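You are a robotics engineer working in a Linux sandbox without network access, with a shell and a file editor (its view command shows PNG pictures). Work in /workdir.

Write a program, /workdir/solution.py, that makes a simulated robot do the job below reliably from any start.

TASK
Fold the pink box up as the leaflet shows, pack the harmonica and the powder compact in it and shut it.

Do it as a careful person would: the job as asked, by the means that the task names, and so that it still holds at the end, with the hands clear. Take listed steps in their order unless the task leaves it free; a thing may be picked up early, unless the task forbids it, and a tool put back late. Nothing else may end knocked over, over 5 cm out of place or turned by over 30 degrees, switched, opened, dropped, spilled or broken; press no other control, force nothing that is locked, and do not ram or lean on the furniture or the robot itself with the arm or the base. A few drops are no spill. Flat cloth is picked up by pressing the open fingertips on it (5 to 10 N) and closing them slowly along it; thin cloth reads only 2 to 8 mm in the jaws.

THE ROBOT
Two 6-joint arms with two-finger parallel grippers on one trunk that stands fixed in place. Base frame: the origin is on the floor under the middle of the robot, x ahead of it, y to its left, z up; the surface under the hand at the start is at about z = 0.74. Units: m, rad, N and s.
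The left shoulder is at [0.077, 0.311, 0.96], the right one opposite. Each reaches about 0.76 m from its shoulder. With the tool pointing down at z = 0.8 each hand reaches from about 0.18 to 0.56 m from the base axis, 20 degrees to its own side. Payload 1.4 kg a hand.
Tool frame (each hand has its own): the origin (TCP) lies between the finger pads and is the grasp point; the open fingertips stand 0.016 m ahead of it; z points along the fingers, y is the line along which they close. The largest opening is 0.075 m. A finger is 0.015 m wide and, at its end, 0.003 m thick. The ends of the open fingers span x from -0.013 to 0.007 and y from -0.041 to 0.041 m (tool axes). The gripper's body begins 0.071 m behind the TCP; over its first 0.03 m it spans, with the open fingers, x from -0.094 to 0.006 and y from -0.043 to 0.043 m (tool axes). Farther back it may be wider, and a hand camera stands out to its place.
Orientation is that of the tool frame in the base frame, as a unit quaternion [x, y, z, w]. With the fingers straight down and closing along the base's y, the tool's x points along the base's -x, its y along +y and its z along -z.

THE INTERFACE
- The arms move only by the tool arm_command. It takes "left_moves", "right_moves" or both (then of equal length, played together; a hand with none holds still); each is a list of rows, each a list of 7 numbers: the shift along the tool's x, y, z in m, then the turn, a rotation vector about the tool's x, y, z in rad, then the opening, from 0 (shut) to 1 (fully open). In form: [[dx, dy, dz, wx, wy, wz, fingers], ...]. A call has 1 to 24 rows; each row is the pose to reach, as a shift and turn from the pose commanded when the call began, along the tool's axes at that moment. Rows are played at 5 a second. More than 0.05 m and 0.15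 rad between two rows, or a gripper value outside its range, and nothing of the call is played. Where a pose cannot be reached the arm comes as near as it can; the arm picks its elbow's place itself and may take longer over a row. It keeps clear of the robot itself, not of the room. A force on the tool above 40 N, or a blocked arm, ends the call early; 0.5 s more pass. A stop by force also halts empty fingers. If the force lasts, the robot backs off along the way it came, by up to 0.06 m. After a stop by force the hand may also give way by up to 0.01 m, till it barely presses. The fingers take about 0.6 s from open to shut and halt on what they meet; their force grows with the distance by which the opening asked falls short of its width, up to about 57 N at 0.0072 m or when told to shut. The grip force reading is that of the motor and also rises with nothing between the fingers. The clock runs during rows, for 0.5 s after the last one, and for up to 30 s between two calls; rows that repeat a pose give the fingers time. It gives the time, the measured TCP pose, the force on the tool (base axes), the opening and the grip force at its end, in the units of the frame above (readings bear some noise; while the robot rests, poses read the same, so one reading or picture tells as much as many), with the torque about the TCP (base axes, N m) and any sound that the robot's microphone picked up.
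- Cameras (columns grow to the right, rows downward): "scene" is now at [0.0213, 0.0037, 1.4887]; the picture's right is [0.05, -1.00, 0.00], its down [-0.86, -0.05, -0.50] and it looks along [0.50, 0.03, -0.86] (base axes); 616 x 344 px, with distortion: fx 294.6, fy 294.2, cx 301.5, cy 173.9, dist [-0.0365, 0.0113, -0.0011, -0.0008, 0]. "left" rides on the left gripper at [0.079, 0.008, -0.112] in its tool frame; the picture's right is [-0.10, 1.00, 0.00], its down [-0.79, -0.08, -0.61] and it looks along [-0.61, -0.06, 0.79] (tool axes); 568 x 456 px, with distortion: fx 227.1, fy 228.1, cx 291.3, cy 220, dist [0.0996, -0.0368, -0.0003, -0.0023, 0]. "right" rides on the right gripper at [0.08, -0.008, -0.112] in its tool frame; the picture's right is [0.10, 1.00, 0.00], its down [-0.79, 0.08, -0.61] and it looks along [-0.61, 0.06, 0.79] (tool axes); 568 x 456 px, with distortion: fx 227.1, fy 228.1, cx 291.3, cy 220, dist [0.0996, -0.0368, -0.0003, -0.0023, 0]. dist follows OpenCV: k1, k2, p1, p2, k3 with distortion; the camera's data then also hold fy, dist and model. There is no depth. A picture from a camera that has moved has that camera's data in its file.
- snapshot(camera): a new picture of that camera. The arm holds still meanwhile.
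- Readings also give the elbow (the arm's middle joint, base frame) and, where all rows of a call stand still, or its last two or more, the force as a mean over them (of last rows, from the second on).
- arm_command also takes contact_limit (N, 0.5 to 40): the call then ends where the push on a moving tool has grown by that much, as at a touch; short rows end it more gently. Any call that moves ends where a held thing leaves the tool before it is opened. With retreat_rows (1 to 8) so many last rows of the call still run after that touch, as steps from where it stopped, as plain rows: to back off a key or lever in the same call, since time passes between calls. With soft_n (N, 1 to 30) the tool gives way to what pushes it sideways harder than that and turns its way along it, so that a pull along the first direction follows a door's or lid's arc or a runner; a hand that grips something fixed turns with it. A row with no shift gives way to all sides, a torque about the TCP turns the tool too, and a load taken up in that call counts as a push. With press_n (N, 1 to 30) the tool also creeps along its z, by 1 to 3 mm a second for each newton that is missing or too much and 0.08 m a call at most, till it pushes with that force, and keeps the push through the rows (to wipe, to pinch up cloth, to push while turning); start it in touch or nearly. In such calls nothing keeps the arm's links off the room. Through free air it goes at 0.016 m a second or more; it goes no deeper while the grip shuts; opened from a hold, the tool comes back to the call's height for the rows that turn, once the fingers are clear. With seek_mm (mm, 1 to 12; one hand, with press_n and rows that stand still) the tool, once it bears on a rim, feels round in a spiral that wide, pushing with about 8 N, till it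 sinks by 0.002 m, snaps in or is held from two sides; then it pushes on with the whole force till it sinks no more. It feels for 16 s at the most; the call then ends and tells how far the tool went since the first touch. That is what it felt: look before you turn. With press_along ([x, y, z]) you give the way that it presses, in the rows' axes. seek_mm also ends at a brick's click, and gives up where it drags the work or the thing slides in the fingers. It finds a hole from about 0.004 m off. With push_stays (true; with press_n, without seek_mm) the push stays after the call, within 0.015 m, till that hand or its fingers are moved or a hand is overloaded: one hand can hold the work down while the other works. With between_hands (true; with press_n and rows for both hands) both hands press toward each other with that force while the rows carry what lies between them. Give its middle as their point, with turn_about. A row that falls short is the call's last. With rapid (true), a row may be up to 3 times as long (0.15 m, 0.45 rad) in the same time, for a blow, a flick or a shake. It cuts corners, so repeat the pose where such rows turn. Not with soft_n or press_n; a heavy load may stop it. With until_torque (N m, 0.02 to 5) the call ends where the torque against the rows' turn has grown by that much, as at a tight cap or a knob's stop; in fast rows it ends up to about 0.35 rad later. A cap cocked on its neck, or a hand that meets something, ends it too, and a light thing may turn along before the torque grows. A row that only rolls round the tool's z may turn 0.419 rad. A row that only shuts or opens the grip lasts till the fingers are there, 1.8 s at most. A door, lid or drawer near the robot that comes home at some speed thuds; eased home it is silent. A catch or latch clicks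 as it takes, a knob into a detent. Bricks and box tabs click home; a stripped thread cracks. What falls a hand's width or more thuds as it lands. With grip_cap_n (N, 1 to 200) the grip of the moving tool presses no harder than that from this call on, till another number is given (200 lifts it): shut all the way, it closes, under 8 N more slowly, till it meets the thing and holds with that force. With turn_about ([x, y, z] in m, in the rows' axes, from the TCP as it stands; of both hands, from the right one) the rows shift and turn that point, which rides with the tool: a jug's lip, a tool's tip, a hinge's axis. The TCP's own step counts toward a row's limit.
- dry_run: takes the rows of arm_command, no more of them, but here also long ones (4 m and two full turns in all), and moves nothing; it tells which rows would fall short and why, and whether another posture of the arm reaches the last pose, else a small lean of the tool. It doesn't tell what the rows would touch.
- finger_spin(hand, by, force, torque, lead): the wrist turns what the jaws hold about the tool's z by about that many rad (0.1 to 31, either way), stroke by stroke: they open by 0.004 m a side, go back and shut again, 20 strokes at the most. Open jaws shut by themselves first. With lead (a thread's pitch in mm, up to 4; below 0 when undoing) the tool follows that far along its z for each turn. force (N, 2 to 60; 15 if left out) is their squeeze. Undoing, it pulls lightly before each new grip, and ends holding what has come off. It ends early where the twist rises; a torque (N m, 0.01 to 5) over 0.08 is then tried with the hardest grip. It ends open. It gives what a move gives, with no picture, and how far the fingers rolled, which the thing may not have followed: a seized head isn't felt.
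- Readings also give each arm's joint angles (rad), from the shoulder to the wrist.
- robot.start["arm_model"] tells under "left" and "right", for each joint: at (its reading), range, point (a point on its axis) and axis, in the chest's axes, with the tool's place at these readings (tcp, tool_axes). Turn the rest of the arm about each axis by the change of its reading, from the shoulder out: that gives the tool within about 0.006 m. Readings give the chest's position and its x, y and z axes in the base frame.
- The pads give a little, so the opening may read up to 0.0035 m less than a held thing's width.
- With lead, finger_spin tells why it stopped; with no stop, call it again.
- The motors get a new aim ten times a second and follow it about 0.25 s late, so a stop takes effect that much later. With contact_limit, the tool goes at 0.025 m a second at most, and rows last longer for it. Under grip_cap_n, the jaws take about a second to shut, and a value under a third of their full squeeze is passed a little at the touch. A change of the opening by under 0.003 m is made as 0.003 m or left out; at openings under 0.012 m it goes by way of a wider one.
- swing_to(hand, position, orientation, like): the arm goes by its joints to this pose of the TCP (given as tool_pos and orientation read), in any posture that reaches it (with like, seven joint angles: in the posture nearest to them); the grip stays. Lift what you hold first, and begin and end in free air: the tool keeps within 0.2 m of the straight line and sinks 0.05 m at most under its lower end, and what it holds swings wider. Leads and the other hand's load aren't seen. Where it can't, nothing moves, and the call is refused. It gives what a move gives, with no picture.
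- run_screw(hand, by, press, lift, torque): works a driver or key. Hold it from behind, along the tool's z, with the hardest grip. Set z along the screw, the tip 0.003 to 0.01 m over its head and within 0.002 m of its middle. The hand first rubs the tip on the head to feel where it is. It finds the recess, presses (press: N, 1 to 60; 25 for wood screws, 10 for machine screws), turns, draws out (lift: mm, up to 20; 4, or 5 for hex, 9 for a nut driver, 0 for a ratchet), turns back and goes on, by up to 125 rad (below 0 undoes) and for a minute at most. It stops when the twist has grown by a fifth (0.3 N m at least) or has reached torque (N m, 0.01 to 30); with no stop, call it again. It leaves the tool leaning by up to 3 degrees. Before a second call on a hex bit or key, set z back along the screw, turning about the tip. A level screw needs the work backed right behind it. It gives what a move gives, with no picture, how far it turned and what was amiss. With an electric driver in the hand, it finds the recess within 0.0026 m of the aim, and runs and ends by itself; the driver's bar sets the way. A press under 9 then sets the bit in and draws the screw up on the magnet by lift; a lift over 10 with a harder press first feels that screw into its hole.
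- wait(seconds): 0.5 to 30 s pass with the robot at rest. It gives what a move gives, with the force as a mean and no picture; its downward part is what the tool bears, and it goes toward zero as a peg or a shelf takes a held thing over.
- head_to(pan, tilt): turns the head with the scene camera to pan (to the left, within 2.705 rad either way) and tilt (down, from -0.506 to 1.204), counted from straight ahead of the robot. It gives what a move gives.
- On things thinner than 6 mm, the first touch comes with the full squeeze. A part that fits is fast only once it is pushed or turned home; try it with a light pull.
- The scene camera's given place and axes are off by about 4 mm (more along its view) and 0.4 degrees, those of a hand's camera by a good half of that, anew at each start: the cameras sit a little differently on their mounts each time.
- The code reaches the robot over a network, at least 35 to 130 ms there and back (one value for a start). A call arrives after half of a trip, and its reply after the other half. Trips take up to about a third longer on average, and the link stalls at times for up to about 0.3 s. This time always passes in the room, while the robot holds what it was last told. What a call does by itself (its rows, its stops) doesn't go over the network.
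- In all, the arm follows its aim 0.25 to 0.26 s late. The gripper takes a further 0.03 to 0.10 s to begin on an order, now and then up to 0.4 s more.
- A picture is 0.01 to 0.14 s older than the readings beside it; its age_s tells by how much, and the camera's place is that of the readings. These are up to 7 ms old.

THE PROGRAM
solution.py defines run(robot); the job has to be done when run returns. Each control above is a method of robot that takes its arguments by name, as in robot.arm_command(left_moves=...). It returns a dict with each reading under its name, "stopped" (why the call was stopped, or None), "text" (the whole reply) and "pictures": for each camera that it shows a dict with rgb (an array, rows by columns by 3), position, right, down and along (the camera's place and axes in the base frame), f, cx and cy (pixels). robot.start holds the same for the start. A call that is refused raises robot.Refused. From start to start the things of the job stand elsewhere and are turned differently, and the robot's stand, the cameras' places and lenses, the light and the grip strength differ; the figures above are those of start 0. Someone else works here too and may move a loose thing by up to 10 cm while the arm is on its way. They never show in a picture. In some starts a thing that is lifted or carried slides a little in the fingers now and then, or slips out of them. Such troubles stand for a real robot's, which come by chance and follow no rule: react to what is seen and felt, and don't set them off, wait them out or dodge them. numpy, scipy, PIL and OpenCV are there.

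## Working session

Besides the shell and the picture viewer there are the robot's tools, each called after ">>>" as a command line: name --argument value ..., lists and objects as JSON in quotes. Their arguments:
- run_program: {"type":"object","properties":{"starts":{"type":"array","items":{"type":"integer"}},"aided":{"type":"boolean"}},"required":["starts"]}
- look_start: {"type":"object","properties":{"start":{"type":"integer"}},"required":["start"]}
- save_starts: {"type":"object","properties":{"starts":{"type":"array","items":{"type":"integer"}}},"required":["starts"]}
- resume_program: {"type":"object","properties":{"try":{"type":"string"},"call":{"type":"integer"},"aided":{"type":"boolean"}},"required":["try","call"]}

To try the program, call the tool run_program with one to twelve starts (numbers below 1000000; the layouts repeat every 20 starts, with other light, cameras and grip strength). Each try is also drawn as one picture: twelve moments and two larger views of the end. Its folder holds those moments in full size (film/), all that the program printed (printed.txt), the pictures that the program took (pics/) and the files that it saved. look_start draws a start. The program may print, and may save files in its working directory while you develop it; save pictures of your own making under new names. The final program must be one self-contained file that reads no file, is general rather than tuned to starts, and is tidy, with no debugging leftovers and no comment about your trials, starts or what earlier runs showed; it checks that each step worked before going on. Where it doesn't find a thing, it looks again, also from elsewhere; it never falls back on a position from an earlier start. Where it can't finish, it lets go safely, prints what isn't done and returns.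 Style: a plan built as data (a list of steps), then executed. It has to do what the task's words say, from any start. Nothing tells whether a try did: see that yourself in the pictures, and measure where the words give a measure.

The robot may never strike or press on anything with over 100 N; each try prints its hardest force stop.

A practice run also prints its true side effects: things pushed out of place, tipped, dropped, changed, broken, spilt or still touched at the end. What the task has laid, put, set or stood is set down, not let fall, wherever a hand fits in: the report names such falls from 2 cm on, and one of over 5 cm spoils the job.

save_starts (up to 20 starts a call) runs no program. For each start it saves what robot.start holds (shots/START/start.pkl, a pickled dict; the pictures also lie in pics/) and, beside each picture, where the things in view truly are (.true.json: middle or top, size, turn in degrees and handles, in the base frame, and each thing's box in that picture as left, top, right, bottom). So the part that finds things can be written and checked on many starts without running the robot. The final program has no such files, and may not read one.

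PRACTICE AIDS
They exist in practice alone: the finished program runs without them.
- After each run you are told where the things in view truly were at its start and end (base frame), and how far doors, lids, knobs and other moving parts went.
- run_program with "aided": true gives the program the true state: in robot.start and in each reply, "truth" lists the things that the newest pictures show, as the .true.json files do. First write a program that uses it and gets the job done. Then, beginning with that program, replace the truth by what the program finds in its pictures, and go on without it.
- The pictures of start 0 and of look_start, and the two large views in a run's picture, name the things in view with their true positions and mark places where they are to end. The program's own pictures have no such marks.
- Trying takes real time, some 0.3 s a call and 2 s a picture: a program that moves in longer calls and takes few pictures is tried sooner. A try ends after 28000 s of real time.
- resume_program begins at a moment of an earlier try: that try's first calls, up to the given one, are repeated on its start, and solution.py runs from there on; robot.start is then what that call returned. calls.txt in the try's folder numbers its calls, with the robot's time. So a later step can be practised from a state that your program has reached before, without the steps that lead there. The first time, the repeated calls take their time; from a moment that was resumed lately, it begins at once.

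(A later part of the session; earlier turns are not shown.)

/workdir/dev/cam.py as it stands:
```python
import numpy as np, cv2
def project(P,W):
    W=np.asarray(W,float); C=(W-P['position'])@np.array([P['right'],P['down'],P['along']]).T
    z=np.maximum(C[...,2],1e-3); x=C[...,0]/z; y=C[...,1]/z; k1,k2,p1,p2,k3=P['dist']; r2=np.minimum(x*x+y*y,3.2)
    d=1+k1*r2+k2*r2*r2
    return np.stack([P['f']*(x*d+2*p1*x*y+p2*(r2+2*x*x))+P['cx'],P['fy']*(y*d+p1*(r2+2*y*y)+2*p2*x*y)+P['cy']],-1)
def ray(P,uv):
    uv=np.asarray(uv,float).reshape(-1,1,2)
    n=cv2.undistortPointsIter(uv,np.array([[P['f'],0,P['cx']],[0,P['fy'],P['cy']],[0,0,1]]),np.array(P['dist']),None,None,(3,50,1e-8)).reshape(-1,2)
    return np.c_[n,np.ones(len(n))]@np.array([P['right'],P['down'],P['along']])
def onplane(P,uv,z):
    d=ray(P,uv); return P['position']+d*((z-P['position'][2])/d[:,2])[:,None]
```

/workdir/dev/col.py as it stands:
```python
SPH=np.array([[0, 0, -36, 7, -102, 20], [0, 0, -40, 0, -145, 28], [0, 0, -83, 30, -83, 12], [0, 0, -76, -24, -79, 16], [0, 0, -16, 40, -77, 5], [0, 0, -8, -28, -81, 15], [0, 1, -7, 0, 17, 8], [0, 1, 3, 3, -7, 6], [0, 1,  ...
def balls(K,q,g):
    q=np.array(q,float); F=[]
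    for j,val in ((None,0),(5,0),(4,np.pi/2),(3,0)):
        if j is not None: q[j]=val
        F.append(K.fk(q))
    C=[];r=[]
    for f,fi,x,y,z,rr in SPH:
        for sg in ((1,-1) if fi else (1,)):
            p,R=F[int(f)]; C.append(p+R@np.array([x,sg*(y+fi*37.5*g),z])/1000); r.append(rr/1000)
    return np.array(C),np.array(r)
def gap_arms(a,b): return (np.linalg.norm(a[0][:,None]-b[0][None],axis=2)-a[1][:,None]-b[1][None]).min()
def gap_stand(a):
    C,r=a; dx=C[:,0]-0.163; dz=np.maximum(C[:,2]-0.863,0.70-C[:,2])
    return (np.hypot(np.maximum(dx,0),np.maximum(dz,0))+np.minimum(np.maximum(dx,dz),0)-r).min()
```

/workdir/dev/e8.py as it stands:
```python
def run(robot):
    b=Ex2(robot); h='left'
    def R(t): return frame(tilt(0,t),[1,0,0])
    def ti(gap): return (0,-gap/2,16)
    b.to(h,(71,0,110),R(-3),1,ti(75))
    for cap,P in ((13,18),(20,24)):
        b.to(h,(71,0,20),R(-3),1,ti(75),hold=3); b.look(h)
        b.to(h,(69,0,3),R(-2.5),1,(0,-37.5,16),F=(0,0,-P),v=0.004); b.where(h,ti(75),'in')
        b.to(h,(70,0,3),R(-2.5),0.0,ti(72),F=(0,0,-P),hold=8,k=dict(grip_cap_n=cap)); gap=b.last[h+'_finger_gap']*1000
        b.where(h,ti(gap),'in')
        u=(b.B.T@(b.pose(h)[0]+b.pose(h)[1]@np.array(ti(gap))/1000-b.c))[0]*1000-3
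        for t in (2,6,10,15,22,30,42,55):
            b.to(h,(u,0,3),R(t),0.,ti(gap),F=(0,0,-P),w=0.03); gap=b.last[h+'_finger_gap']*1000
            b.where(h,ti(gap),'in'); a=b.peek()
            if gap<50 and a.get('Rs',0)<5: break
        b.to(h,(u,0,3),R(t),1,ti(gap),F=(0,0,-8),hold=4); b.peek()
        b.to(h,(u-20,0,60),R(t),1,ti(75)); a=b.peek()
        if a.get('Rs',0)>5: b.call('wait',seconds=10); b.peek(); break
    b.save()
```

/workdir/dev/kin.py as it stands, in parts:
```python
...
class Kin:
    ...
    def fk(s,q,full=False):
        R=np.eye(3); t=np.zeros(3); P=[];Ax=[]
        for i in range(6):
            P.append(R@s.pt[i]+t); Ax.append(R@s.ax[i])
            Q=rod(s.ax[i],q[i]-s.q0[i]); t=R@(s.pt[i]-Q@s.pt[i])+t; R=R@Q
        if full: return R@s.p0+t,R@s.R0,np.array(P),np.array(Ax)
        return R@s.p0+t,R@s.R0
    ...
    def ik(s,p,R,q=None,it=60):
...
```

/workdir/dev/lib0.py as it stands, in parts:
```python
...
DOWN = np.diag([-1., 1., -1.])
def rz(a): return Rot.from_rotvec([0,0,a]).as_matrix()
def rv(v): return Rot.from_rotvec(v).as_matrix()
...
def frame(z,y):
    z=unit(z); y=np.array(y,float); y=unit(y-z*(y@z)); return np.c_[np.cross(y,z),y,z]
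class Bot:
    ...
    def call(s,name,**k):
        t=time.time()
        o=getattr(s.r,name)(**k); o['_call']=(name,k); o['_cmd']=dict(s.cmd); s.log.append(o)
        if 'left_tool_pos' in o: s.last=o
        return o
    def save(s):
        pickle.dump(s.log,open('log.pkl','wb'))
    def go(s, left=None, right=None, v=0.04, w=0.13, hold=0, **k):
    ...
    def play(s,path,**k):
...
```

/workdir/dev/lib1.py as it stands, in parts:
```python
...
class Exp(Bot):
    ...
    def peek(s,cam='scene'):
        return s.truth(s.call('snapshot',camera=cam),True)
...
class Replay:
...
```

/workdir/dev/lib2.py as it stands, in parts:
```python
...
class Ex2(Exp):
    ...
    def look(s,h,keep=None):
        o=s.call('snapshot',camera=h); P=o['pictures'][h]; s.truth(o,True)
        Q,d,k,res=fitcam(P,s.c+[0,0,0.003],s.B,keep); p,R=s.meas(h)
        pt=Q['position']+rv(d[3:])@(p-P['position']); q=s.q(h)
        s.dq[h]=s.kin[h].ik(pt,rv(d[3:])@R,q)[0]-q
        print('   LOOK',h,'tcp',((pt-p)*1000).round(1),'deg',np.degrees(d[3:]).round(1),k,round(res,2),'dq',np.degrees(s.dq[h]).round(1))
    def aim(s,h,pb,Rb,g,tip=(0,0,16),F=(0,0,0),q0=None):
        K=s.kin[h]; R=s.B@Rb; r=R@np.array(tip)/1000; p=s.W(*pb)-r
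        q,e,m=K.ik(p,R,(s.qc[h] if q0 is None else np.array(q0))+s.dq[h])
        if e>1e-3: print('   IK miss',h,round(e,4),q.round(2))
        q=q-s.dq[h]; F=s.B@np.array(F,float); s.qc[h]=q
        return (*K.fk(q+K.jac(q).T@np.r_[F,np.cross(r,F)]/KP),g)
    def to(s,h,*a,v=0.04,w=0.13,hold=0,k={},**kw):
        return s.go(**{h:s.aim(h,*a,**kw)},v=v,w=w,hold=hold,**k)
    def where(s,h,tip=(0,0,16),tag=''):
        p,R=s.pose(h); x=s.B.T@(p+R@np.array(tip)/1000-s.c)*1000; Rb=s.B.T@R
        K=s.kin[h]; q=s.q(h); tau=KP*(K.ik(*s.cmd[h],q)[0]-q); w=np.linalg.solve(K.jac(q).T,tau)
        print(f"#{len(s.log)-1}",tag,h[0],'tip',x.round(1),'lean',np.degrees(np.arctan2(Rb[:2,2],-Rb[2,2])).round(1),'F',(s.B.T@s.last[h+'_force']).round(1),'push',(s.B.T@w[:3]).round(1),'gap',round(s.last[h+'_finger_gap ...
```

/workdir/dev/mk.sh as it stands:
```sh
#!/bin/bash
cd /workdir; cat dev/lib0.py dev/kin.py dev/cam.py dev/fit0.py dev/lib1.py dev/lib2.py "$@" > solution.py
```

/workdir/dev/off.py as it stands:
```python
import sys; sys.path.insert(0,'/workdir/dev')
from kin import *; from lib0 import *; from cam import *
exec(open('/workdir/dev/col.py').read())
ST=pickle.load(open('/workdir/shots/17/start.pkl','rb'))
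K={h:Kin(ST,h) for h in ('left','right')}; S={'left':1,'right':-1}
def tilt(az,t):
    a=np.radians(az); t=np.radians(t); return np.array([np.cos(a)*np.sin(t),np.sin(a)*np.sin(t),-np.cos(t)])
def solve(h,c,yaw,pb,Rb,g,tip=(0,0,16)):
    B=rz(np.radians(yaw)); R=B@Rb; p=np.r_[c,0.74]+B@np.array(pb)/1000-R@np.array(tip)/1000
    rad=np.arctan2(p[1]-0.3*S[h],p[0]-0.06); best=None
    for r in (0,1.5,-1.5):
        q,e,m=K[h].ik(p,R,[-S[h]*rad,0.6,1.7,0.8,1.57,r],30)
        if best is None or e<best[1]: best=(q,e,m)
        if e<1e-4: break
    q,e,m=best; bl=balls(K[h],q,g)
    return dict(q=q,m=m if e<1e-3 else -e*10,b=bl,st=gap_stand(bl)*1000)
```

```bash
cd /workdir; cat >> dev/lib2.py <<'E'
def RR(lu,lv,y=(1,0,0)): return frame([np.tan(np.radians(lu)),np.tan(np.radians(lv)),-1],y)
def dist(b,path,h):
    pass
E
cat > dev/e9.py <<'E'
def run(robot):
    b=Ex2(robot); h='left'; o='right'; OUT=(0,37.5,16)
    b.to(o,(-15,-45,110),RR(0,25),1); b.to(o,(-15,-45,22),RR(0,25),1,hold=1); b.look(o)
    b.to(h,(148,40,110),RR(-8,0),1,OUT); b.to(h,(148,40,20),RR(-8,0),1,OUT,hold=1); b.look(h)
    b.to(o,(-15,-45,3),RR(0,25),1,F=(0,0,-22),v=0.004); b.where(o)
    b.to(h,(148,40,0),RR(-8,0),1,OUT,F=(0,0,-3),v=0.004); b.where(h,OUT)
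    def arc(th,r,N,lu,g,tip,M=3,d=0):
        a=np.radians(th); e=np.array([np.cos(a),0,np.sin(a)]); t=np.array([-np.sin(a),0,np.cos(a)])
        return b.aim(h,np.array([81.6,40,1.5])+r*e+[0,0,-d],RR(lu,0),g,tip,F=-N*e+M*t)
    b.go(left=arc(0,59,9,-8,1,OUT,M=-2,d=1.5),v=0.005); b.where(h,OUT); b.peek()
    for th,N in ((5,9),(15,9),(30,8),(45,5),(60,2),(75,0)):
        b.go(left=arc(th,59,N,-8,1,OUT,M=4,d=1.5+th/6),v=0.004); b.where(h,OUT); a=b.peek()
    b.to(h,(150,40,30),RR(-8,0),1,OUT,v=0.015); b.peek()
    b.to(h,(160,40,90),RR(-20,0),1,OUT); b.to(h,(160,40,90),RR(-20,0),0,hold=3)
    for top in (95,125,150,172):
        b.to(h,(155,40,15),RR(-20,0),0,v=0.02)
        for th in [t for t in (40,60,80,95,110,125,150,172) if t<=top]:
            b.go(left=arc(th-8,47,0,np.interp(th,[80,125],[-20,0]),0,(0,0,16),M=5),v=0.008)
        b.where(h); b.peek()
        for th in [t for t in (150,120,90,60) if t<top]:
            b.go(left=arc(th-8,52,0,np.interp(th,[80,125],[-20,0]),0,(0,0,16),M=0),v=0.015)
        b.to(h,(155,40,40),RR(-20,0),0,v=0.02); b.peek()
    b.save()
E
dev/mk.sh dev/e9.py
```

```text
(no output)
```

>>> run_program --starts '[14]' --aided true

```text
start 14: the program ran to its end; ended at 92 s after 80 calls; force stops 0; side effects: parcel box is still touched; picture: runs/017_start14/film.png
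truly, at the start (base frame, m): pink box middle [0.357, 0.058, 0.741], turned 36.0 degrees; harmonica middle [0.548, 0.211, 0.749], turned -113.0 degrees; pink box inside top [0.356, 0.059, 0.743], turned 36.0 degrees; powder compact middle [0.597, -0.151, 0.748], turned -85.0 degrees; cedar block middle [0.295, -0.435, 0.779], turned -73.0 degrees; brush middle [0.37, -0.435, 0.784], turned -88.0 degrees; folded grey shorts middle [0.336, -0.432, 0.763], turned -89.0 degrees; folded black shorts middle [0.323, -0.442, 0.747], turned -91.0 degrees; cedar ring middle [0.335, 0.505, 0.79], turned -81.0 degrees; folded orange t-shirt middle [0.336, 0.51, 0.771], turned -89.0 degrees; folded red t-shirt middle [0.335, 0.502, 0.75], turned -91.0 degrees; pink box lid flap middle [0.179, 0.304, 0.741], turned to 0.0 degrees (shut 90.0, open 0.0); green t-shirt middle [0.57, -0.401, 0.776], its own corners (two of the hem, then the upper outer ends) [[0.491, -0.405, 0.745], [0.563, -0.397, 0.745], [0.619, -0.499, 0.745], [0.515, -0.324, 0.745]], the middle of its top edge [0.654, -0.424, 0.749], 21% lying open; pink box right lid wing middle [0.314, 0.287, 0.741], turned to 0.0 degrees (shut 90.0, open 0.0); white tray middle [0.567, -0.41, 0.765], turned -90.0 degrees; pink box lid middle [0.236, 0.226, 0.741], turned to -0.0 degrees (shut 90.0, open 0.0)
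truly, at the end (base frame, m): pink box middle [0.35, 0.052, 0.741], turned 43.0 degrees; harmonica middle [0.548, 0.211, 0.749], turned -113.0 degrees; pink box inside top [0.349, 0.053, 0.743], turned 43.0 degrees; powder compact middle [0.597, -0.151, 0.748], turned -85.0 degrees; pink box front wall middle [0.422, -0.026, 0.742], turned to 0.1 degrees (shut 90.0, open 0.0); pink box right side middle [0.432, 0.127, 0.742], turned to 0.2 degrees (shut 90.0, open 0.0); pink box wall top middle [0.444, -0.05, 0.742], turned to -0.0 degrees (shut 90.0, open 0.0); pink box right back ear middle [0.362, 0.203, 0.742], turned to -0.0 degrees (shut 90.0, open 0.0); pink box left front ear middle [0.337, -0.099, 0.742], turned to 0.1 degrees (shut 90.0, open 0.0); pink box left side middle [0.268, -0.023, 0.742], turned to 0.1 degrees (shut 90.0, open 0.0); pink box inner wall middle [0.466, -0.074, 0.742], turned to -0.0 degrees (shut 90.0, open 0.0); pink box right front ear middle [0.501, 0.052, 0.742], turned to 0.0 degrees (shut 90.0, open 0.0); pink box back wall middle [0.278, 0.13, 0.741], turned to 0.0 degrees (shut 90.0, open 0.0); pink box left back ear middle [0.199, 0.053, 0.742], turned to 0.1 degrees (shut 90.0, open 0.0); pink box right lid wing middle [0.28, 0.275, 0.742], turned to 0.0 degrees (shut 90.0, open 0.0); pink box lid middle [0.21, 0.205, 0.742], turned to -0.0 degrees (shut 90.0, open 0.0)
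truly, parts that move: pink box lid flap turns from 90 (shut) to 0 (open) degrees: 0 at the start, 0 to 0 on the way, 0 at the end; pink box right lid wing turns from 90 (shut) to 0 (open) degrees: 0 at the start, 0 to 0 on the way, 0 at the end; pink box lid turns from 90 (shut) to 0 (open) degrees: -0 at the start, -0 to -0 on the way, -0 at the end; pink box front wall turns from 90 (shut) to 0 (open) degrees: -0 at the start, -0 to 0.1 on the way, 0.1 at the end; pink box wall top turns from 90 (shut) to 0 (open) degrees: -0 at the start, -0 to -0 on the way, -0 at the end; pink box left front ear turns from 90 (shut) to 0 (open) degrees: -0 at the start, -0 to 0.1 on the way, 0.1 at the end; pink box left side turns from 90 (shut) to 0 (open) degrees: -0 at the start, -0 to 0.1 on the way, 0.1 at the end; pink box inner wall turns from 90 (shut) to 0 (open) degrees: -0 at the start, -0 to -0 on the way, -0 at the end
   T box=(0.357, 0.058, 0.741, 36.0, 0)
   LOOK right tcp [ 1.2 -4.9  0. ] deg [-0.8  0.2  2.1] 75 0.16 dq [-0.4  1.1 -2.3  2.9  0.7 -2.7]
   T box=(0.357, 0.058, 0.741, 36.0, 0)
   LOOK left tcp [ 5.5  9.  -0.1] deg [ 1.4  1.7 -2.6] 100 0.05 dq [-0.8  2.6 -4.2  4.1  0.9 -3.4]
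#8  r tip [-25.  -55.5   2. ] lean [-1.8 22.1] F [-3.9 -1.3 24.4] push [  5.5   1.7 -25.4] gap 74.5 g 0.1 
#9  l tip [150.2  40.1   0.2] lean [-7.8  0.1] F [ 1.  -1.6  2.3] push [-2.8  3.  -2.9] gap 75.1 g 0.0 
#10  l tip [138.5  38.7  -0.5] lean [-9.1 -0.5] F [ 9.1 -1.7  2.1] push [-11.6   3.1  -2. ] gap 75.1 g 0.3 
   T box=(0.357, 0.058, 0.741, 36.0, 0)
#12  l tip [134.2  43.5   2.7] lean [-9.6  0.6] F [10.7 -3.1 -3.8] push [-11.    2.9   3.5] gap 75.1 g 0.3 
   T box=(0.354, 0.056, 0.741, 38.0, 0) Rs=2.1
#14  l tip [129.9  46.7   8.7] lean [-10.    1.5] F [10.  -1.8 -3.2] push [-11.2   3.6   2.9] gap 75.1 g 0.1 
   T box=(0.35, 0.052, 0.741, 42.0, 0) Rs=6.8
#16  l tip [80.8 55.6 17.7] lean [-18.3   3.9] F [ 2.3 -3.8 -0.9] push [-2.5  5.3  1.8] gap 75.1 g 0.1 
   T box=(0.349, 0.051, 0.741, 42.0, 0)
#18  l tip [84.5 51.7 26.4] lean [-16.3   2.6] F [ 1.  -0.7 -0.6] push [-1.8  1.7  1.9] gap 75.1 g 0.0 
   T box=(0.349, 0.051, 0.741, 42.0, 0)
#20  l tip [85.1 47.6 36. ] lean [-13.8   1.7] F [ 1.2 -7.4 -2.2] push [-2.5  3.4  1.7] gap 75.1 g 0.1 
   T box=(0.349, 0.051, 0.741, 42.0, 0)
#22  l tip [75.  44.6 41.2] lean [-12.9   1.1] F [ 1.1 -2.7 -1.1] push [-2.   3.2  1.7] gap 75.1 g 0.1 
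   T box=(0.349, 0.051, 0.741, 42.0, 0)
   T box=(0.349, 0.051, 0.741, 42.0, 0)
#32  l tip [55.8 47.  49.8] lean [-19.6   2. ] F [ 1.8 -3.  -1.3] push [-3.5  5.4  1.1] gap 0.0 g 42.2 
   T box=(0.349, 0.051, 0.741, 42.0, 0)
   T box=(0.349, 0.051, 0.741, 42.0, 0)
#44  l tip [36.1 46.9 35.5] lean [-5.7  1.6] F [ 1.9 -6.3 -2. ] push [-2.3  3.6  1.6] gap 0.0 g 42.8 
   T box=(0.349, 0.052, 0.741, 43.0, 0)
   T box=(0.349, 0.052, 0.741, 43.0, 0)
#58  l tip [28.9 42.6 26.2] lean [-3.6  0.3] F [-0.1 -0.1  1.5] push [-0.4 -2.3 -1.9] gap 0.0 g 42.2 
   T box=(0.35, 0.052, 0.741, 43.0, 0)
   T box=(0.35, 0.052, 0.741, 43.0, 0)
#73  l tip [29.3 41.4 10.3] lean [-1.8  0.3] F [0.8 0.  1.8] push [-0.9  1.2 -2.6] gap 0.0 g 42.2 
   T box=(0.35, 0.052, 0.741, 43.0, 0)
   T box=(0.35, 0.052, 0.741, 43.0, 0)
```

```bash
cd /workdir; python3 - <<'E'
s=open('dev/e8.py').read()
s=s.replace("b=Ex2(robot)","b=Ex2(Replay(robot,'016_start14',43))").replace("    b.save()\n","")
s+='''
    def pol(th,r,off=0):
        a=np.radians(th); return np.array([81.6+r*np.cos(a)+off*np.sin(a),0,1.5+r*np.sin(a)-off*np.cos(a)])
    Z=(0,0,0)
    b.to(h,(100,0,110),R(0),0.4); b.to(h,pol(42,105,10),R(-48),0.4,Z,hold=1); b.peek(h)
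    b.to(h,pol(42,47,9),R(-48),0.4,Z,v=0.01); b.where(h,Z); b.peek(h)
    b.to(h,pol(42,47,3),R(-48),0,Z,hold=5,k=dict(grip_cap_n=200)); b.where(h,Z); b.peek()
    th0=42
    for top in (90,120,140,158):
        for th in (*range(th0,top,8),top): 
            pass
        b.play({h:[b.aim(h,pol(th,47),R(th-90),0,Z,F=(0,0,-4)) for th in np.linspace(th0,top,int((top-th0)/6)+1)]}); b.where(h,Z); print('   tq',(b.B.T@b.last['left_wrist_torque']).round(2)); b.peek()
        th0=int(top*0.55)
        b.play({h:[b.aim(h,pol(th,47),R(th-90),0,Z,F=(0,0,-1)) for th in np.linspace(top,th0,int((top-th0)/6)+1)]}); print('   tq',(b.B.T@b.last['left_wrist_torque']).round(2)); b.peek()
        b.to(h,pol(th0,47),R(th0-90),0.6,Z,hold=3); a=b.peek()
        b.to(h,pol(th0,47),R(th0-90),0,Z,hold=5)
    b.save()
'''
open('dev/e10.py','w').write(s)
E
dev/mk.sh dev/e10.py
```

```text
(no output)
```

>>> resume_program --try "016_start14" --call 43 --aided true

```text
start 14: the program crashed; ended at 76 s after 15 calls; force stops 0; side effects: parcel box right side is still touched; picture: runs/018_start14/film.png
truly, at the start (base frame, m): pink box middle [0.357, 0.058, 0.741], turned 36.0 degrees; harmonica middle [0.548, 0.211, 0.749], turned -113.0 degrees; pink box inside top [0.356, 0.059, 0.743], turned 36.0 degrees; powder compact middle [0.597, -0.151, 0.748], turned -85.0 degrees; cedar block middle [0.295, -0.435, 0.779], turned -73.0 degrees; brush middle [0.37, -0.435, 0.784], turned -88.0 degrees; folded grey shorts middle [0.336, -0.432, 0.763], turned -89.0 degrees; folded black shorts middle [0.323, -0.442, 0.747], turned -91.0 degrees; cedar ring middle [0.335, 0.505, 0.79], turned -81.0 degrees; folded orange t-shirt middle [0.336, 0.51, 0.771],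 turned -89.0 degrees; folded red t-shirt middle [0.335, 0.502, 0.75], turned -91.0 degrees; pink box lid flap middle [0.179, 0.304, 0.741], turned to 0.0 degrees (shut 90.0, open 0.0); green t-shirt middle [0.57, -0.401, 0.776], its own corners (two of the hem, then the upper outer ends) [[0.491, -0.405, 0.745], [0.563, -0.397, 0.745], [0.619, -0.499, 0.745], [0.515, -0.324, 0.745]], the middle of its top edge [0.654, -0.424, 0.749], 21% lying open; pink box right lid wing middle [0.314, 0.287, 0.741], turned to 0.0 degrees (shut 90.0, open 0.0); white tray middle [0.567, -0.41, 0.765], turned -90.0 degrees; pink box lid middle [0.236, 0.226, 0.741], turned to -0.0 degrees (shut 90.0, open 0.0)
truly, at the end (base frame, m): pink box middle [0.353, 0.041, 0.753], turned 31.0 degrees; harmonica middle [0.548, 0.211, 0.749], turned -113.0 degrees; pink box inside top [0.352, 0.043, 0.755], turned 31.0 degrees; powder compact middle [0.597, -0.151, 0.748], turned -85.0 degrees; pink box right side middle [0.447, 0.098, 0.741], turned to 8.0 degrees (shut 90.0, open 0.0); pink box right front ear middle [0.5, 0.01, 0.742], turned to 0.3 degrees (shut 90.0, open 0.0); pink box front wall middle [0.407, -0.05, 0.753], turned to 0.7 degrees (shut 90.0, open 0.0); pink box right back ear middle [0.395, 0.186, 0.742], turned to 0.0 degrees (shut 90.0, open 0.0); pink box wall top middle [0.424, -0.078, 0.754], turned to 0.1 degrees (shut 90.0, open 0.0); cedar block middle [0.295, -0.435, 0.779], turned -73.0 degrees; pink box inner wall middle [0.44, -0.106, 0.754], turned to 0.1 degrees (shut 90.0, open 0.0); brush middle [0.37, -0.435, 0.784], turned -88.0 degrees; folded grey shorts middle [0.336, -0.432, 0.763], turned -89.0 degrees; pink box back wall middle [0.298, 0.133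, 0.754], turned to 1.8 degrees (shut 90.0, open 0.0); folded black shorts middle [0.323, -0.442, 0.747], turned -91.0 degrees; pink box left side middle [0.258, -0.015, 0.769], turned to 0.1 degrees (shut 90.0, open 0.0)
truly, parts that move: pink box lid flap turns from 90 (shut) to 0 (open) degrees: 0 at the start, 0 to 0 on the way, 0 at the end; pink box right lid wing turns from 90 (shut) to 0 (open) degrees: 0 at the start, 0 to 0.1 on the way, 0.1 at the end; pink box lid turns from 90 (shut) to 0 (open) degrees: -0 at the start, -0 to -0 on the way, -0 at the end; pink box right side turns from 90 (shut) to 0 (open) degrees: -0 at the start, -0 to 56.7 on the way, 8 at the end; pink box right back ear turns from 90 (shut) to 0 (open) degrees: 0 at the start, 0 to 0.1 on the way, 0 at the end; pink box right front ear turns from 90 (shut) to 0 (open) degrees: -0 at the start, -0 to 0.3 on the way, 0.3 at the end; pink box back wall turns from 90 (shut) to 0 (open) degrees: -0 at the start, -0 to 1.8 on the way, 1.8 at the end; pink box front wall turns from 90 (shut) to 0 (open) degrees: -0 at the start, -0 to 0.7 on the way, 0.7 at the end
   IK miss left 0.1352 [ 0.2   1.37  0.47  1.43  0.98 -0.9 ]
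   T box=(0.345, 0.053, 0.741, 36.0, 0) Rs=24.5
   IK miss left 0.1173 [ 0.26  1.46  0.47  1.48  0.95 -0.85]
#47  l tip [160.4 -31.4  17.7] lean [-33.2 -17.5] F [ 6.4 -1.9  4.7] push [ 35.  -38.3  -2.2] gap 29.4 g 0.1 
   T box=(0.344, 0.053, 0.742, 35.0, 0) Rs=24.5
   IK miss left 0.1211 [ 0.28  1.45  0.47  1.48  0.95 -0.86]
#49  l tip [147.6 -33.8  12.5] lean [-34.  -16.4] F [-3.2  4.   0.2] push [ 21.  -21.2  -0.4] gap 0.0 g 38.7 
   T box=(0.344, 0.053, 0.742, 35.0, 0) Rs=24.5
   IK miss left 0.1226 [ 0.28  1.45  0.47  1.48  0.95 -0.86]
   IK miss left 0.1104 [ 0.3   1.42  0.47  1.54  1.01 -0.79]
   IK miss left 0.0615 [ 0.33  1.47  0.33  1.54  1.08 -0.73]
#51  l tip [80.   2.  37.3] lean [-1.1  0.7] F [ 1.8 -6.6 -1.7] push [-3.9  7.6  0.4] gap 0.0 g 38.4 
   tq [ 0.02  0.06 -0.06]
   T box=(0.311, 0.049, 0.742, 34.0, 0) Rs=24.7
   IK miss left 0.013 [ 0.34  1.32  0.72  1.54  1.01 -0.77]
   tq [-0.04 -0.13 -0.04]
   T box=(0.311, 0.049, 0.742, 34.0, 0) Rs=24.7
   IK miss left 0.013 [ 0.34  1.32  0.72  1.54  1.01 -0.77]
   T box=(0.322, 0.052, 0.747, 32.0, 4) Rs=8.9 BW=1.1
   IK miss left 0.0876 [ 0.34  1.51  0.29  1.54  1.03 -0.8 ]
   IK miss left 0.0876 [ 0.34  1.51  0.29  1.54  1.03 -0.8 ]
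Traceback (most recent call last):
  File "solution.py", line 236, in run
    b.play({h:[b.aim(h,pol(th,47),R(th-90),0,Z,F=(0,0,-4)) for th in np.linspace(th0,top,int((top-th0)/6)+1)]}); b.where(h,Z); print('   tq',(b.B.T@b.last['left_wrist_torque']).round(2)); b.peek()
    ~~~~~~^^^^^^^^^^^^^^^^^^^^^^^^^^^^^^^^^^^^^^^^^^^^^^^^^^^^^^^^^^^^^^^^^^^^^^^^^^^^^^^^^^^^^^^^^^^^^^^^^^^^^
  File "solution.py", line 43, in play
    o=s.call('arm_command',**kw,**k)
  File "solution.py", line 19, in call
    o=getattr(s.r,name)(**k); o['_call']=(name,k); o['_cmd']=dict(s.cmd); s.log.append(o)
  File "solution.py", line 175, in f
    return getattr(s.robot,name)(**k)
           ~~~~~~~~~~~~~~~~~~~~~^^^^^
Refused: row 2 steps farther than a row can; nothing moved
```

```bash
cd /workdir; cat >> dev/off.py <<'E'
def RR(lu,lv,y=(1,0,0)): return frame([np.tan(np.radians(lu)),np.tan(np.radians(lv)),-1],y)
E
cat > /tmp/t.py <<'E'
exec(open('/workdir/dev/off.py').read())
c=(0.345,0.053); yaw=36
for lu in (30,45):
  for ysg in (1,-1):
    r=solve('right',c,yaw,(0,-10,3),RR(lu,15,(0,ysg,0)),1); print('pin',lu,ysg,r['m'].round(2),r['q'].round(2),r['st'].round())
r=solve('right',c,yaw,(0,-10,3),RR(35,15,(0,1,0)),1)
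for pb,lu,lv,g,tip in (((143,10,8),-20,-10,0,(0,0,16)),((143,10,8),-15,0,1,(0,37.5,16)),((85,10,45),-15,0,1,(0,37.5,16)),((85,10,45),-20,-10,0,(0,0,16)),((35,10,12),-10,-15,0,(0,0,16))):
    l=solve('left',c,yaw,pb,RR(lu,lv),g,tip); print(pb,l['m'].round(2),l['q'].round(2),(gap_arms(l['b'],r['b'])*1000).round())
E
python3 /tmp/t.py
```

```text
pin 30 1 1.08 [ 0.8   0.67  1.97 -0.05  1.43  0.15] 80.0
pin 30 -1 -1.77 [ 0.88  0.66  2.37 -0.45  1.47 -2.06] 45.0
pin 45 1 0.81 [ 0.84  0.63  2.25 -0.54  1.54  0.15] 65.0
pin 45 -1 -1.79 [ 0.93  0.85  2.49 -1.    1.6  -2.06] -13.0
(143, 10, 8) 0.52 [ 0.28  1.02  1.19  1.01  1.2  -0.71] 98.0
(143, 10, 8) 0.45 [ 0.4   1.01  1.18  1.09  1.35 -0.55] 20.0
(85, 10, 45) 0.48 [ 0.52  0.83  1.36  1.06  1.33 -0.44] -6.0
(85, 10, 45) 0.59 [ 0.38  0.81  1.43  0.94  1.19 -0.6 ] 52.0
(35, 10, 12) 1.08 [ 0.54  0.64  1.87  0.46  1.31 -0.4 ] -9.0
```

```bash
cd /workdir; python3 - <<'E'
s=open('dev/e8.py').read()
s=s.replace("b=Ex2(robot)","b=Ex2(Replay(robot,'016_start14',43))").replace("    b.save()\n","")
s+='''
    o='right'; RP=RR(42,15,(0,1,0))
    b.to(h,(130,10,110),RR(-10,-10),0)
    b.to(o,(-8,-10,110),RP,0.6); b.to(o,(-8,-10,22),RP,0.6,hold=1); b.look(o,lambda p:p[:,0]<0.08)
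    b.to(o,(-8,-10,3),RP,0.6,F=(4,0,-22),v=0.004); b.where(o)
    def arc(th,r,N,lu,M=3):
        a=np.radians(th); e=np.array([np.cos(a),0,np.sin(a)]); t=np.array([-np.sin(a),0,np.cos(a)])
        return b.aim(h,np.array([81.6,5,1.5])+r*e,RR(lu,-10),0,F=-N*e+M*t)
    b.to(h,(155,5,60),RR(-22,-10),0); b.to(h,(150,5,8),RR(-22,-10),0,v=0.015)
    for top in (90,120,145,172):
        for th in [t for t in (20,35,50,65,80,90,105,120,145,172) if t<=top]:
            b.go(left=arc(th-8,np.interp(th,[20,65],[56,46]),np.interp(th,[20,60],[8,0]),np.interp(th,[80,125],[-22,-8]),M=6),v=0.008)
            if top==90 and th in (35,65) or th==top: b.where(h); b.peek()
        for th in [t for t in (150,120,90,60) if t<top]:
            b.go(left=arc(th-8,52,0,np.interp(th,[80,125],[-22,-8]),M=0),v=0.015)
        b.to(h,(150,5,20),RR(-22,-10),0,v=0.02); b.peek()
    b.save()
'''
open('dev/e10.py','w').write(s)
E
dev/mk.sh dev/e10.py
```

```text
(no output)
```

>>> resume_program --try "016_start14" --call 43 --aided true

```text
start 14: the program ran to its end; ended at 135 s after 65 calls; force stops 0; side effects: parcel box is still touched; picture: runs/019_start14/film.png
truly, at the start (base frame, m): pink box middle [0.357, 0.058, 0.741], turned 36.0 degrees; harmonica middle [0.548, 0.211, 0.749], turned -113.0 degrees; pink box inside top [0.356, 0.059, 0.743], turned 36.0 degrees; powder compact middle [0.597, -0.151, 0.748], turned -85.0 degrees; cedar block middle [0.295, -0.435, 0.779], turned -73.0 degrees; brush middle [0.37, -0.435, 0.784], turned -88.0 degrees; folded grey shorts middle [0.336, -0.432, 0.763], turned -89.0 degrees; folded black shorts middle [0.323, -0.442, 0.747], turned -91.0 degrees; cedar ring middle [0.335, 0.505, 0.79], turned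 -81.0 degrees; folded orange t-shirt middle [0.336, 0.51, 0.771], turned -89.0 degrees; folded red t-shirt middle [0.335, 0.502, 0.75], turned -91.0 degrees; pink box lid flap middle [0.179, 0.304, 0.741], turned to 0.0 degrees (shut 90.0, open 0.0); green t-shirt middle [0.57, -0.401, 0.776], its own corners (two of the hem, then the upper outer ends) [[0.491, -0.405, 0.745], [0.563, -0.397, 0.745], [0.619, -0.499, 0.745], [0.515, -0.324, 0.745]], the middle of its top edge [0.654, -0.424, 0.749], 21% lying open; pink box right lid wing middle [0.314, 0.287, 0.741], turned to 0.0 degrees (shut 90.0, open 0.0); white tray middle [0.567, -0.41, 0.765], turned -90.0 degrees; pink box lid middle [0.236, 0.226, 0.741], turned to -0.0 degrees (shut 90.0, open 0.0)
truly, at the end (base frame, m): pink box middle [0.348, 0.055, 0.741], turned 36.0 degrees; harmonica middle [0.548, 0.211, 0.749], turned -113.0 degrees; pink box inside top [0.347, 0.056, 0.743], turned 36.0 degrees; powder compact middle [0.597, -0.151, 0.748], turned -85.0 degrees; pink box right side middle [0.421, 0.108, 0.77], turned to 71.6 degrees (shut 90.0, open 0.0); pink box front wall middle [0.41, -0.031, 0.742], turned to 0.1 degrees (shut 90.0, open 0.0); pink box left side middle [0.258, -0.01, 0.742], turned to 0.0 degrees (shut 90.0, open 0.0); pink box right back ear middle [0.367, 0.195, 0.767], turned to -13.4 degrees (shut 90.0, open 0.0); pink box left front ear middle [0.318, -0.093, 0.742], turned to 0.1 degrees (shut 90.0, open 0.0); pink box right front ear middle [0.486, 0.03, 0.767], turned to -13.4 degrees (shut 90.0, open 0.0); pink box wall top middle [0.429, -0.058, 0.742], turned to -0.0 degrees (shut 90.0, open 0.0); pink box back wall middle [0.286, 0.141, 0.741], turned to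 0.0 degrees (shut 90.0, open 0.0); pink box inner wall middle [0.448, -0.084, 0.742], turned to -0.0 degrees (shut 90.0, open 0.0); pink box left back ear middle [0.198, 0.073, 0.742], turned to 0.1 degrees (shut 90.0, open 0.0); pink box right lid wing middle [0.305, 0.284, 0.742], turned to 0.1 degrees (shut 90.0, open 0.0); pink box lid middle [0.226, 0.223, 0.742], turned to -0.0 degrees (shut 90.0, open 0.0)
truly, parts that move: pink box lid flap turns from 90 (shut) to 0 (open) degrees: 0 at the start, 0 to 0 on the way, 0 at the end; pink box right lid wing turns from 90 (shut) to 0 (open) degrees: 0 at the start, 0 to 0.1 on the way, 0.1 at the end; pink box lid turns from 90 (shut) to 0 (open) degrees: -0 at the start, -0.1 to -0 on the way, -0 at the end; pink box right side turns from 90 (shut) to 0 (open) degrees: 24.5 at the start, 24.5 to 148.3 on the way, 71.6 at the end; pink box right back ear turns from 90 (shut) to 0 (open) degrees: 0 at the start, -31.4 to 0 on the way, -13.4 at the end; pink box right front ear turns from 90 (shut) to 0 (open) degrees: 0 at the start, -31.4 to 0 on the way, -13.4 at the end; pink box back wall turns from 90 (shut) to 0 (open) degrees: 0 at the start, 0 to 0.1 on the way, 0 at the end; pink box front wall turns from 90 (shut) to 0 (open) degrees: 0.1 at the start, 0.1 to 0.1 on the way, 0.1 at the end
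   T box=(0.345, 0.053, 0.741, 36.0, 0) Rs=24.5
   LOOK right tcp [-3.1 -6.9 -6. ] deg [-3.  -0.7  0.2] 31 0.07 dq [ 0.7  0.2  0.3  1.4  2.2 -1.4]
#49  r tip [-28.2 -16.8   0.2] lean [37.7 11.2] F [-11.6   1.1  33.7] push [ 15.   -0.6 -36.3] gap 44.6 g 0.1 
#53  l tip [116.8   5.8  39.3] lean [-25.2 -10.4] F [ 5.3 -0.2  1. ] push [-11.4   4.9  -1.7] gap 0.0 g 0.1 
   T box=(0.345, 0.053, 0.741, 36.0, 0) Rs=56.3
#56  l tip [95.5  4.7 48.2] lean [-24.9 -10.2] F [ 7.4 -4.   0.3] push [-10.2   7.5   0.2] gap 0.0 g 0.0 
   T box=(0.345, 0.053, 0.741, 36.0, 0) Rs=79.9
#59  l tip [67.4  6.4 48.7] lean [-23.9  -9.9] F [ 6.1 -4.8 -1.6] push [-7.9  5.9  1. ] gap 0.0 g 0.1 
   T box=(0.346, 0.054, 0.741, 36.0, 0) Rs=111.5
   T box=(0.346, 0.054, 0.741, 36.0, 0) Rs=55.3
#71  l tip [47.3  6.3 39.5] lean [-13.5  -9.6] F [ 4.5 -6.1 -0.4] push [-5.4  4.1  0.1] gap 0.0 g 0.0 
   T box=(0.346, 0.054, 0.741, 36.0, 0) Rs=134.6 RBe=-0.6 RFe=-0.7
   T box=(0.346, 0.054, 0.741, 36.0, 0) Rs=69.1 RBe=-0.7 RFe=-0.7
#85  l tip [41.   5.2 35.7] lean [-10.   -9.8] F [ 6.1 -3.8  6.4] push [-6.2  5.  -6. ] gap 0.0 g 0.1 
   T box=(0.347, 0.054, 0.741, 36.0, 0) Rs=141.3 RBe=-12.7 RFe=-12.7
   T box=(0.347, 0.054, 0.741, 36.0, 0) Rs=77.5 RBe=-1.0 RFe=-0.9
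#101  l tip [34.8  6.7 30.6] lean [ -9.1 -10. ] F [ 4.2 -1.7 14.7] push [ -1.7  -2.8 -14.7] gap 0.0 g 0.8 
   T box=(0.347, 0.055, 0.741, 36.0, 0) Rs=148.3 RBe=-31.4 RFe=-31.4
   T box=(0.348, 0.055, 0.741, 36.0, 0) Rs=71.6 RBe=-13.4 RFe=-13.4
```

```bash
cd /workdir
cat > /tmp/t.py <<'E'
exec(open('/workdir/dev/off.py').read())
def maxlean(h,x,y,az,ysg):
    ok=-1;q=None
    for t in range(0,71,5):
        a=np.radians(az); r=solve(h,(x,y),az,(0,0,3),RR(t,0,(ysg,0,0)),1,(0,-37.5*ysg,16))
        if r['m']<0.08 or r['st']<8: break
        ok=t
    return ok
for az in (180,200,220,0,90,270):
    print('pointing az',az,' rows x=.26...46, cols y=-.1...3')
    for x in (0.26,0.30,0.34,0.38,0.42,0.46):
        print(' '.join('%3d/%3d'%(maxlean('left',x,y,az,1),maxlean('left',x,y,az,-1)) for y in (-0.1,-0.05,0,0.05,0.1,0.15,0.2,0.3)))
E
time python3 /tmp/t.py
python3 - <<'E'
import json,glob
for s in range(20):
    d={t['name']:t for t in json.load(open(f'/workdir/shots/{s}/pics/000_scene.true.json'))}
    print(s,*[(d[k]['centre'][:2],d[k]['yaw']) if k in d else None for k in ('pink box','harmonica','powder compact')])
E
```

```text
pointing az 180  rows x=.26...46, cols y=-.1...3
 -1/ -1  -1/ -1  -1/ -1  -1/ -1  -1/ -1  -1/ -1  -1/ -1  -1/ -1
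 -1/ 15  -1/ 25  -1/ 35  -1/ 40  -1/ 40  -1/ 45  50/ 45  50/ 50
 -1/ 10  -1/ 20  -1/ 30  -1/ 35  -1/ 35  -1/ 40  45/ 40  45/ 45
 -1/  0  -1/ 15  -1/ 20  -1/ 25  -1/ 30  35/ 35  35/ 35  35/ 35
 -1/ -1  -1/  5  -1/ 15  -1/ 20  -1/ 25  30/ 25  30/ 30  30/ 30
 -1/ -1  -1/  0  -1/  5  -1/ 15  25/ 20  25/ 20  25/ 25  25/ 25
pointing az 200  rows x=.26...46, cols y=-.1...3
 -1/ -1  -1/ -1  -1/ -1  -1/ -1  -1/ -1  -1/ -1  -1/ -1  -1/ -1
 -1/ 25  -1/ 40  -1/ 45  -1/ 50  -1/ 50  -1/ 50  -1/ 50  50/ 50
 -1/ 10  -1/ 30  -1/ 35  -1/ 40  -1/ 45  -1/ 45  -1/ 45  45/ 45
 -1/ -1  -1/ 15  -1/ 25  -1/ 30  -1/ 35  -1/ 35  -1/ 40  40/ 40
 -1/ -1  -1/  0  -1/ 15  -1/ 25  -1/ 30  -1/ 30  -1/ 30  35/ 30
 -1/ -1  -1/ -1  -1/  5  -1/ 15  -1/ 20  -1/ 25  -1/ 25  30/ 25
pointing az 220  rows x=.26...46, cols y=-.1...3
 -1/ 70  -1/ 70  -1/ 70  -1/ 70  -1/ 70  -1/ 65  -1/ 65  -1/ 60
 -1/ 60  -1/ 65  -1/ 65  -1/ 65  -1/ 60  -1/ 60  -1/ 60  -1/ 55
 -1/ -1  -1/ 50  -1/ 55  -1/ 55  -1/ 55  -1/ 55  -1/ 50  -1/ 45
 -1/ -1  -1/ 30  -1/ 45  -1/ 45  -1/ 45  -1/ 45  -1/ 45  -1/ 40
 -1/ -1  -1/ -1  -1/ 25  -1/ 35  -1/ 35  -1/ 40  -1/ 35  -1/ 35
 -1/ -1  -1/ -1  -1/ -1  -1/ 20  -1/ 25  -1/ 30  -1/ 30  -1/ 30
pointing az 0  rows x=.26...46, cols y=-.1...3
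 35/ -1  35/ -1  35/ -1  35/ -1  35/ -1  35/ -1  35/ 25  25/ 25
 50/ -1  50/ -1  50/ -1  50/ -1  50/ -1  50/ 10  50/ 35  35/ 35
 -1/ -1  55/ -1  55/ -1  55/ -1  55/ -1  55/ 55  55/ 45  45/ 45
 -1/ -1  65/ -1  65/ -1  60/ -1  60/ -1  60/ 55  55/ 55  55/ 55
 -1/ -1  -1/ -1  70/ -1  70/ -1  65/ 15  65/ 60  60/ 60  60/ 60
 -1/ -1  -1/ -1  -1/ -1  70/ -1  70/ 70  70/ 65  65/ 60  60/ 60
pointing az 90  rows x=.26...46, cols y=-.1...3
 20/ -1  25/ -1  30/ -1  30/ -1  30/ -1  30/ -1  30/ -1  30/ -1
 15/ -1  25/ -1  30/ -1  40/ -1  45/ -1  55/ -1  60/ -1  70/ -1
 10/ -1  20/ -1  25/ -1  35/ -1  40/ -1  50/ -1  55/ -1  70/ -1
  5/ -1  15/ -1  20/ -1  30/ -1  40/ -1  45/ -1  55/ -1  70/ -1
 -1/ -1   5/ -1  15/ -1  25/ -1  30/ -1  40/ -1  50/ -1  65/ -1
 -1/ -1  -1/ -1   5/ -1  15/ -1  25/ -1  35/ -1  45/ -1  60/ -1
pointing az 270  rows x=.26...46, cols y=-.1...3
 -1/ 30  -1/ 30  -1/ 30  -1/ 30  -1/ 30  -1/ 30  -1/ 30  -1/ 30
 -1/ 70  -1/ 70  -1/ 70  -1/ 70  -1/ 70  -1/ 70  -1/ 70  -1/ 70
 -1/ -1  -1/ 70  -1/ 70  -1/ 70  -1/ 70  -1/ 70  -1/ 70  -1/ 70
 -1/ -1  -1/ 70  -1/ 70  -1/ 70  -1/ 70  -1/ 70  -1/ 70  -1/ 70
 -1/ -1  -1/ -1  -1/ 70  -1/ 70  -1/ 70  -1/ 70  -1/ 70  -1/ 65
 -1/ -1  -1/ -1  -1/ -1  -1/ 70  -1/ 70  -1/ 70  -1/ 70  -1/ 60
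real	0m11.135s
user	0m11.194s
sys	0m0.032s
Traceback (most recent call last):
  File "<stdin>", line 3, in <module>
TypeError: string indices must be integers, not 'str'
```

```bash
cd /workdir; python3 - <<'E'
import json,glob,pickle,numpy as np
for s in range(20):
    j=json.load(open(f'/workdir/shots/{s}/pics/000_scene.true.json')); d={t['name']:t for t in j['things']}
    print(s,*[(*d[k]['centre'][:2],d[k]['yaw']) if k in d else None for k in ('pink box','harmonica','powder compact')])
S=pickle.load(open('/workdir/shots/17/start.pkl','rb')); print(S['arm_model']['left']['range'])
E
```

```text
0 (0.389, -0.023, 36.0) (0.61, 0.224, -73.0) (0.628, -0.155, -79.0)
1 (0.393, -0.014, 14.0) (0.552, 0.121, 92.0) (0.6, -0.224, -90.0)
2 (0.351, 0.049, 17.0) (0.492, 0.267, 100.0) (0.555, -0.123, -64.0)
3 (0.347, -0.032, -8.0) (0.588, 0.159, -125.0) (0.582, -0.267, -119.0)
4 (0.399, 0.114, 19.0) (0.577, 0.249, 132.0) (0.606, -0.133, -73.0)
5 (0.324, -0.017, 27.0) (0.487, 0.274, -79.0) (0.518, -0.156, -71.0)
6 (0.325, -0.097, 26.0) (0.525, 0.135, 163.0) (0.547, -0.206, -85.0)
7 (0.341, 0.164, 8.0) (0.581, 0.31, -76.0) (0.593, -0.073, -75.0)
8 (0.368, -0.034, 27.0) (0.581, 0.255, -178.0) (0.563, -0.15, -111.0)
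9 (0.331, -0.015, 0.0) (0.513, 0.227, 18.0) (0.532, -0.206, -120.0)
10 (0.351, 0.054, 23.0) (0.589, 0.187, -7.0) (0.608, -0.156, -63.0)
11 (0.334, 0.03, -5.0) (0.569, 0.133, 43.0) (0.578, -0.184, -107.0)
12 (0.345, -0.061, 7.0) (0.579, 0.163, -152.0) (0.607, -0.176, -69.0)
13 (0.373, -0.082, 12.0) (0.581, 0.203, 152.0) (0.572, -0.249, -73.0)
14 (0.357, 0.058, 36.0) (0.548, 0.211, -113.0) (0.597, -0.151, -85.0)
15 (0.346, 0.005, 11.0) (0.534, 0.226, -171.0) (0.552, -0.183, -84.0)
16 (0.419, 0.035, -14.0) (0.587, 0.359, -105.0) (0.61, -0.089, -106.0)
17 (0.337, 0.015, 13.0) (0.53, 0.145, -82.0) (0.559, -0.231, -105.0)
18 (0.34, -0.044, 12.0) (0.511, 0.229, -52.0) (0.546, -0.201, -85.0)
19 (0.399, -0.026, 26.0) (0.604, 0.217, -88.0) (0.641, -0.204, -53.0)
[[-2.58309, 3.01942], [-1.53589, 2.05949], [0.0, 0.0], [0.03491, 3.05433], [-1.53589, 1.53589], [0.03491, 3.10669], [-2.05949, 2.05949]]
```

View /workdir/runs/019_start14/film.png

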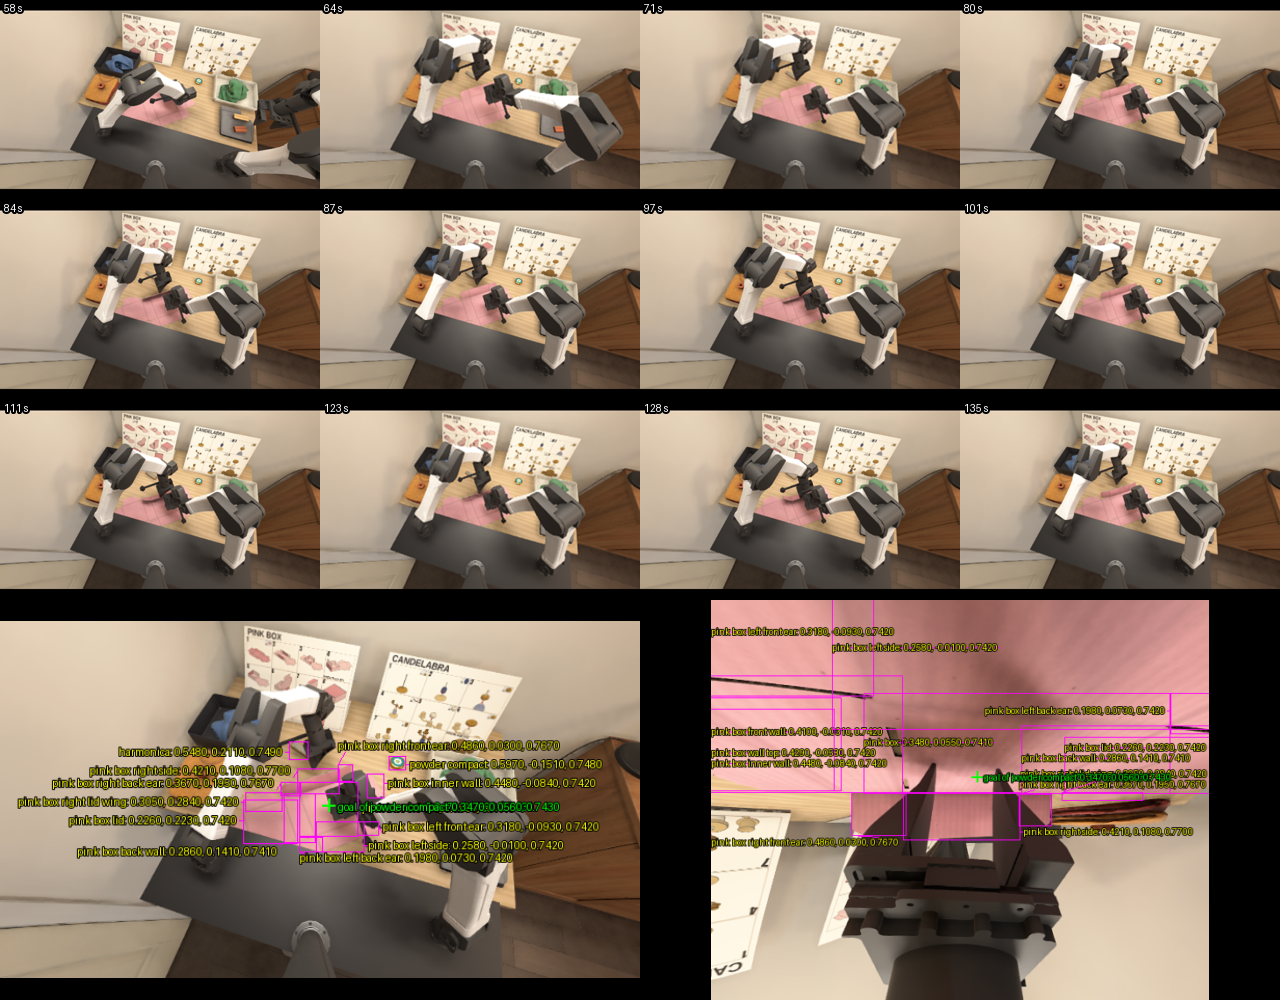

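```bash
cd /workdir; cat > dev/e11.py <<'E'
def run(robot):
    b=Ex2(robot); rng=np.random.default_rng(1); S={'left':1,'right':-1}
    for h in S:
        K=b.kin[h]; n=0; home=b.cmd[h]; qprev=b.q(h)
        while n<36:
            p=np.r_[b.c[:2]+rng.uniform([-0.07,-0.10],[0.1,0.14])+[0,0.05*S[h]],rng.uniform(0.80,0.87)]
            rad=np.arctan2(p[1]-0.3*S[h],p[0]-0.06); az=rng.uniform(-180,180); t=rng.uniform(0,1)*50
            R=rv(np.radians(t)*np.cross([0,0,-1],tilt(az,90)))@rz(rad+rng.uniform(-1.7,1.7))@DOWN
            q,e,m=K.ik(p,R,[-S[h]*rad,0.6,1.7,0.8,1.57,0],25)
            if e>1e-4 or m<0.1 or abs(q[5]-qprev[5])>1.3: continue
            qs=[qprev+(q-qprev)*a for a in np.linspace(0,1,int(np.abs(q-qprev).max()/0.09)+2)[1:]]
            if min(gap_stand(balls(K,x,1)) for x in qs)<0.015 or min(K.fk(x)[0][2] for x in qs)<0.795: continue
            cam=p+R@[0.079,0,-0.112]; al=R@[-0.61,0,0.79]; hit=cam+al*(0.74-cam[2])/al[2]
            if al[2]>-0.6 or np.linalg.norm(hit[:2]-b.c[:2]-[0,0.04])>0.15: continue
            b.play({h:[(*K.fk(x),1) for x in qs]+[(p,R,1)]}); b.call('snapshot',camera=h); n+=1; qprev=q
        b.qc[h]=qprev
        y=(1,0,0); v=40*S[h]
        b.to(h,(0,v,110),RR(0,0,y),1); b.to(h,(0,v,25),RR(0,0,y),1); b.look(h)
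        for P in (2,10,20,28,10,2):
            b.to(h,(0,v,3),RR(0,0,y),1,F=(0,0,-P),v=0.004,hold=1); b.call('snapshot',camera=h)
        b.to(h,(0,v,110),RR(0,0,y),1); b.go(**{h:(*home,1)})
    b.peek(); b.save()
E
dev/mk.sh dev/col.py dev/e11.py
```

```text
(no output)
```

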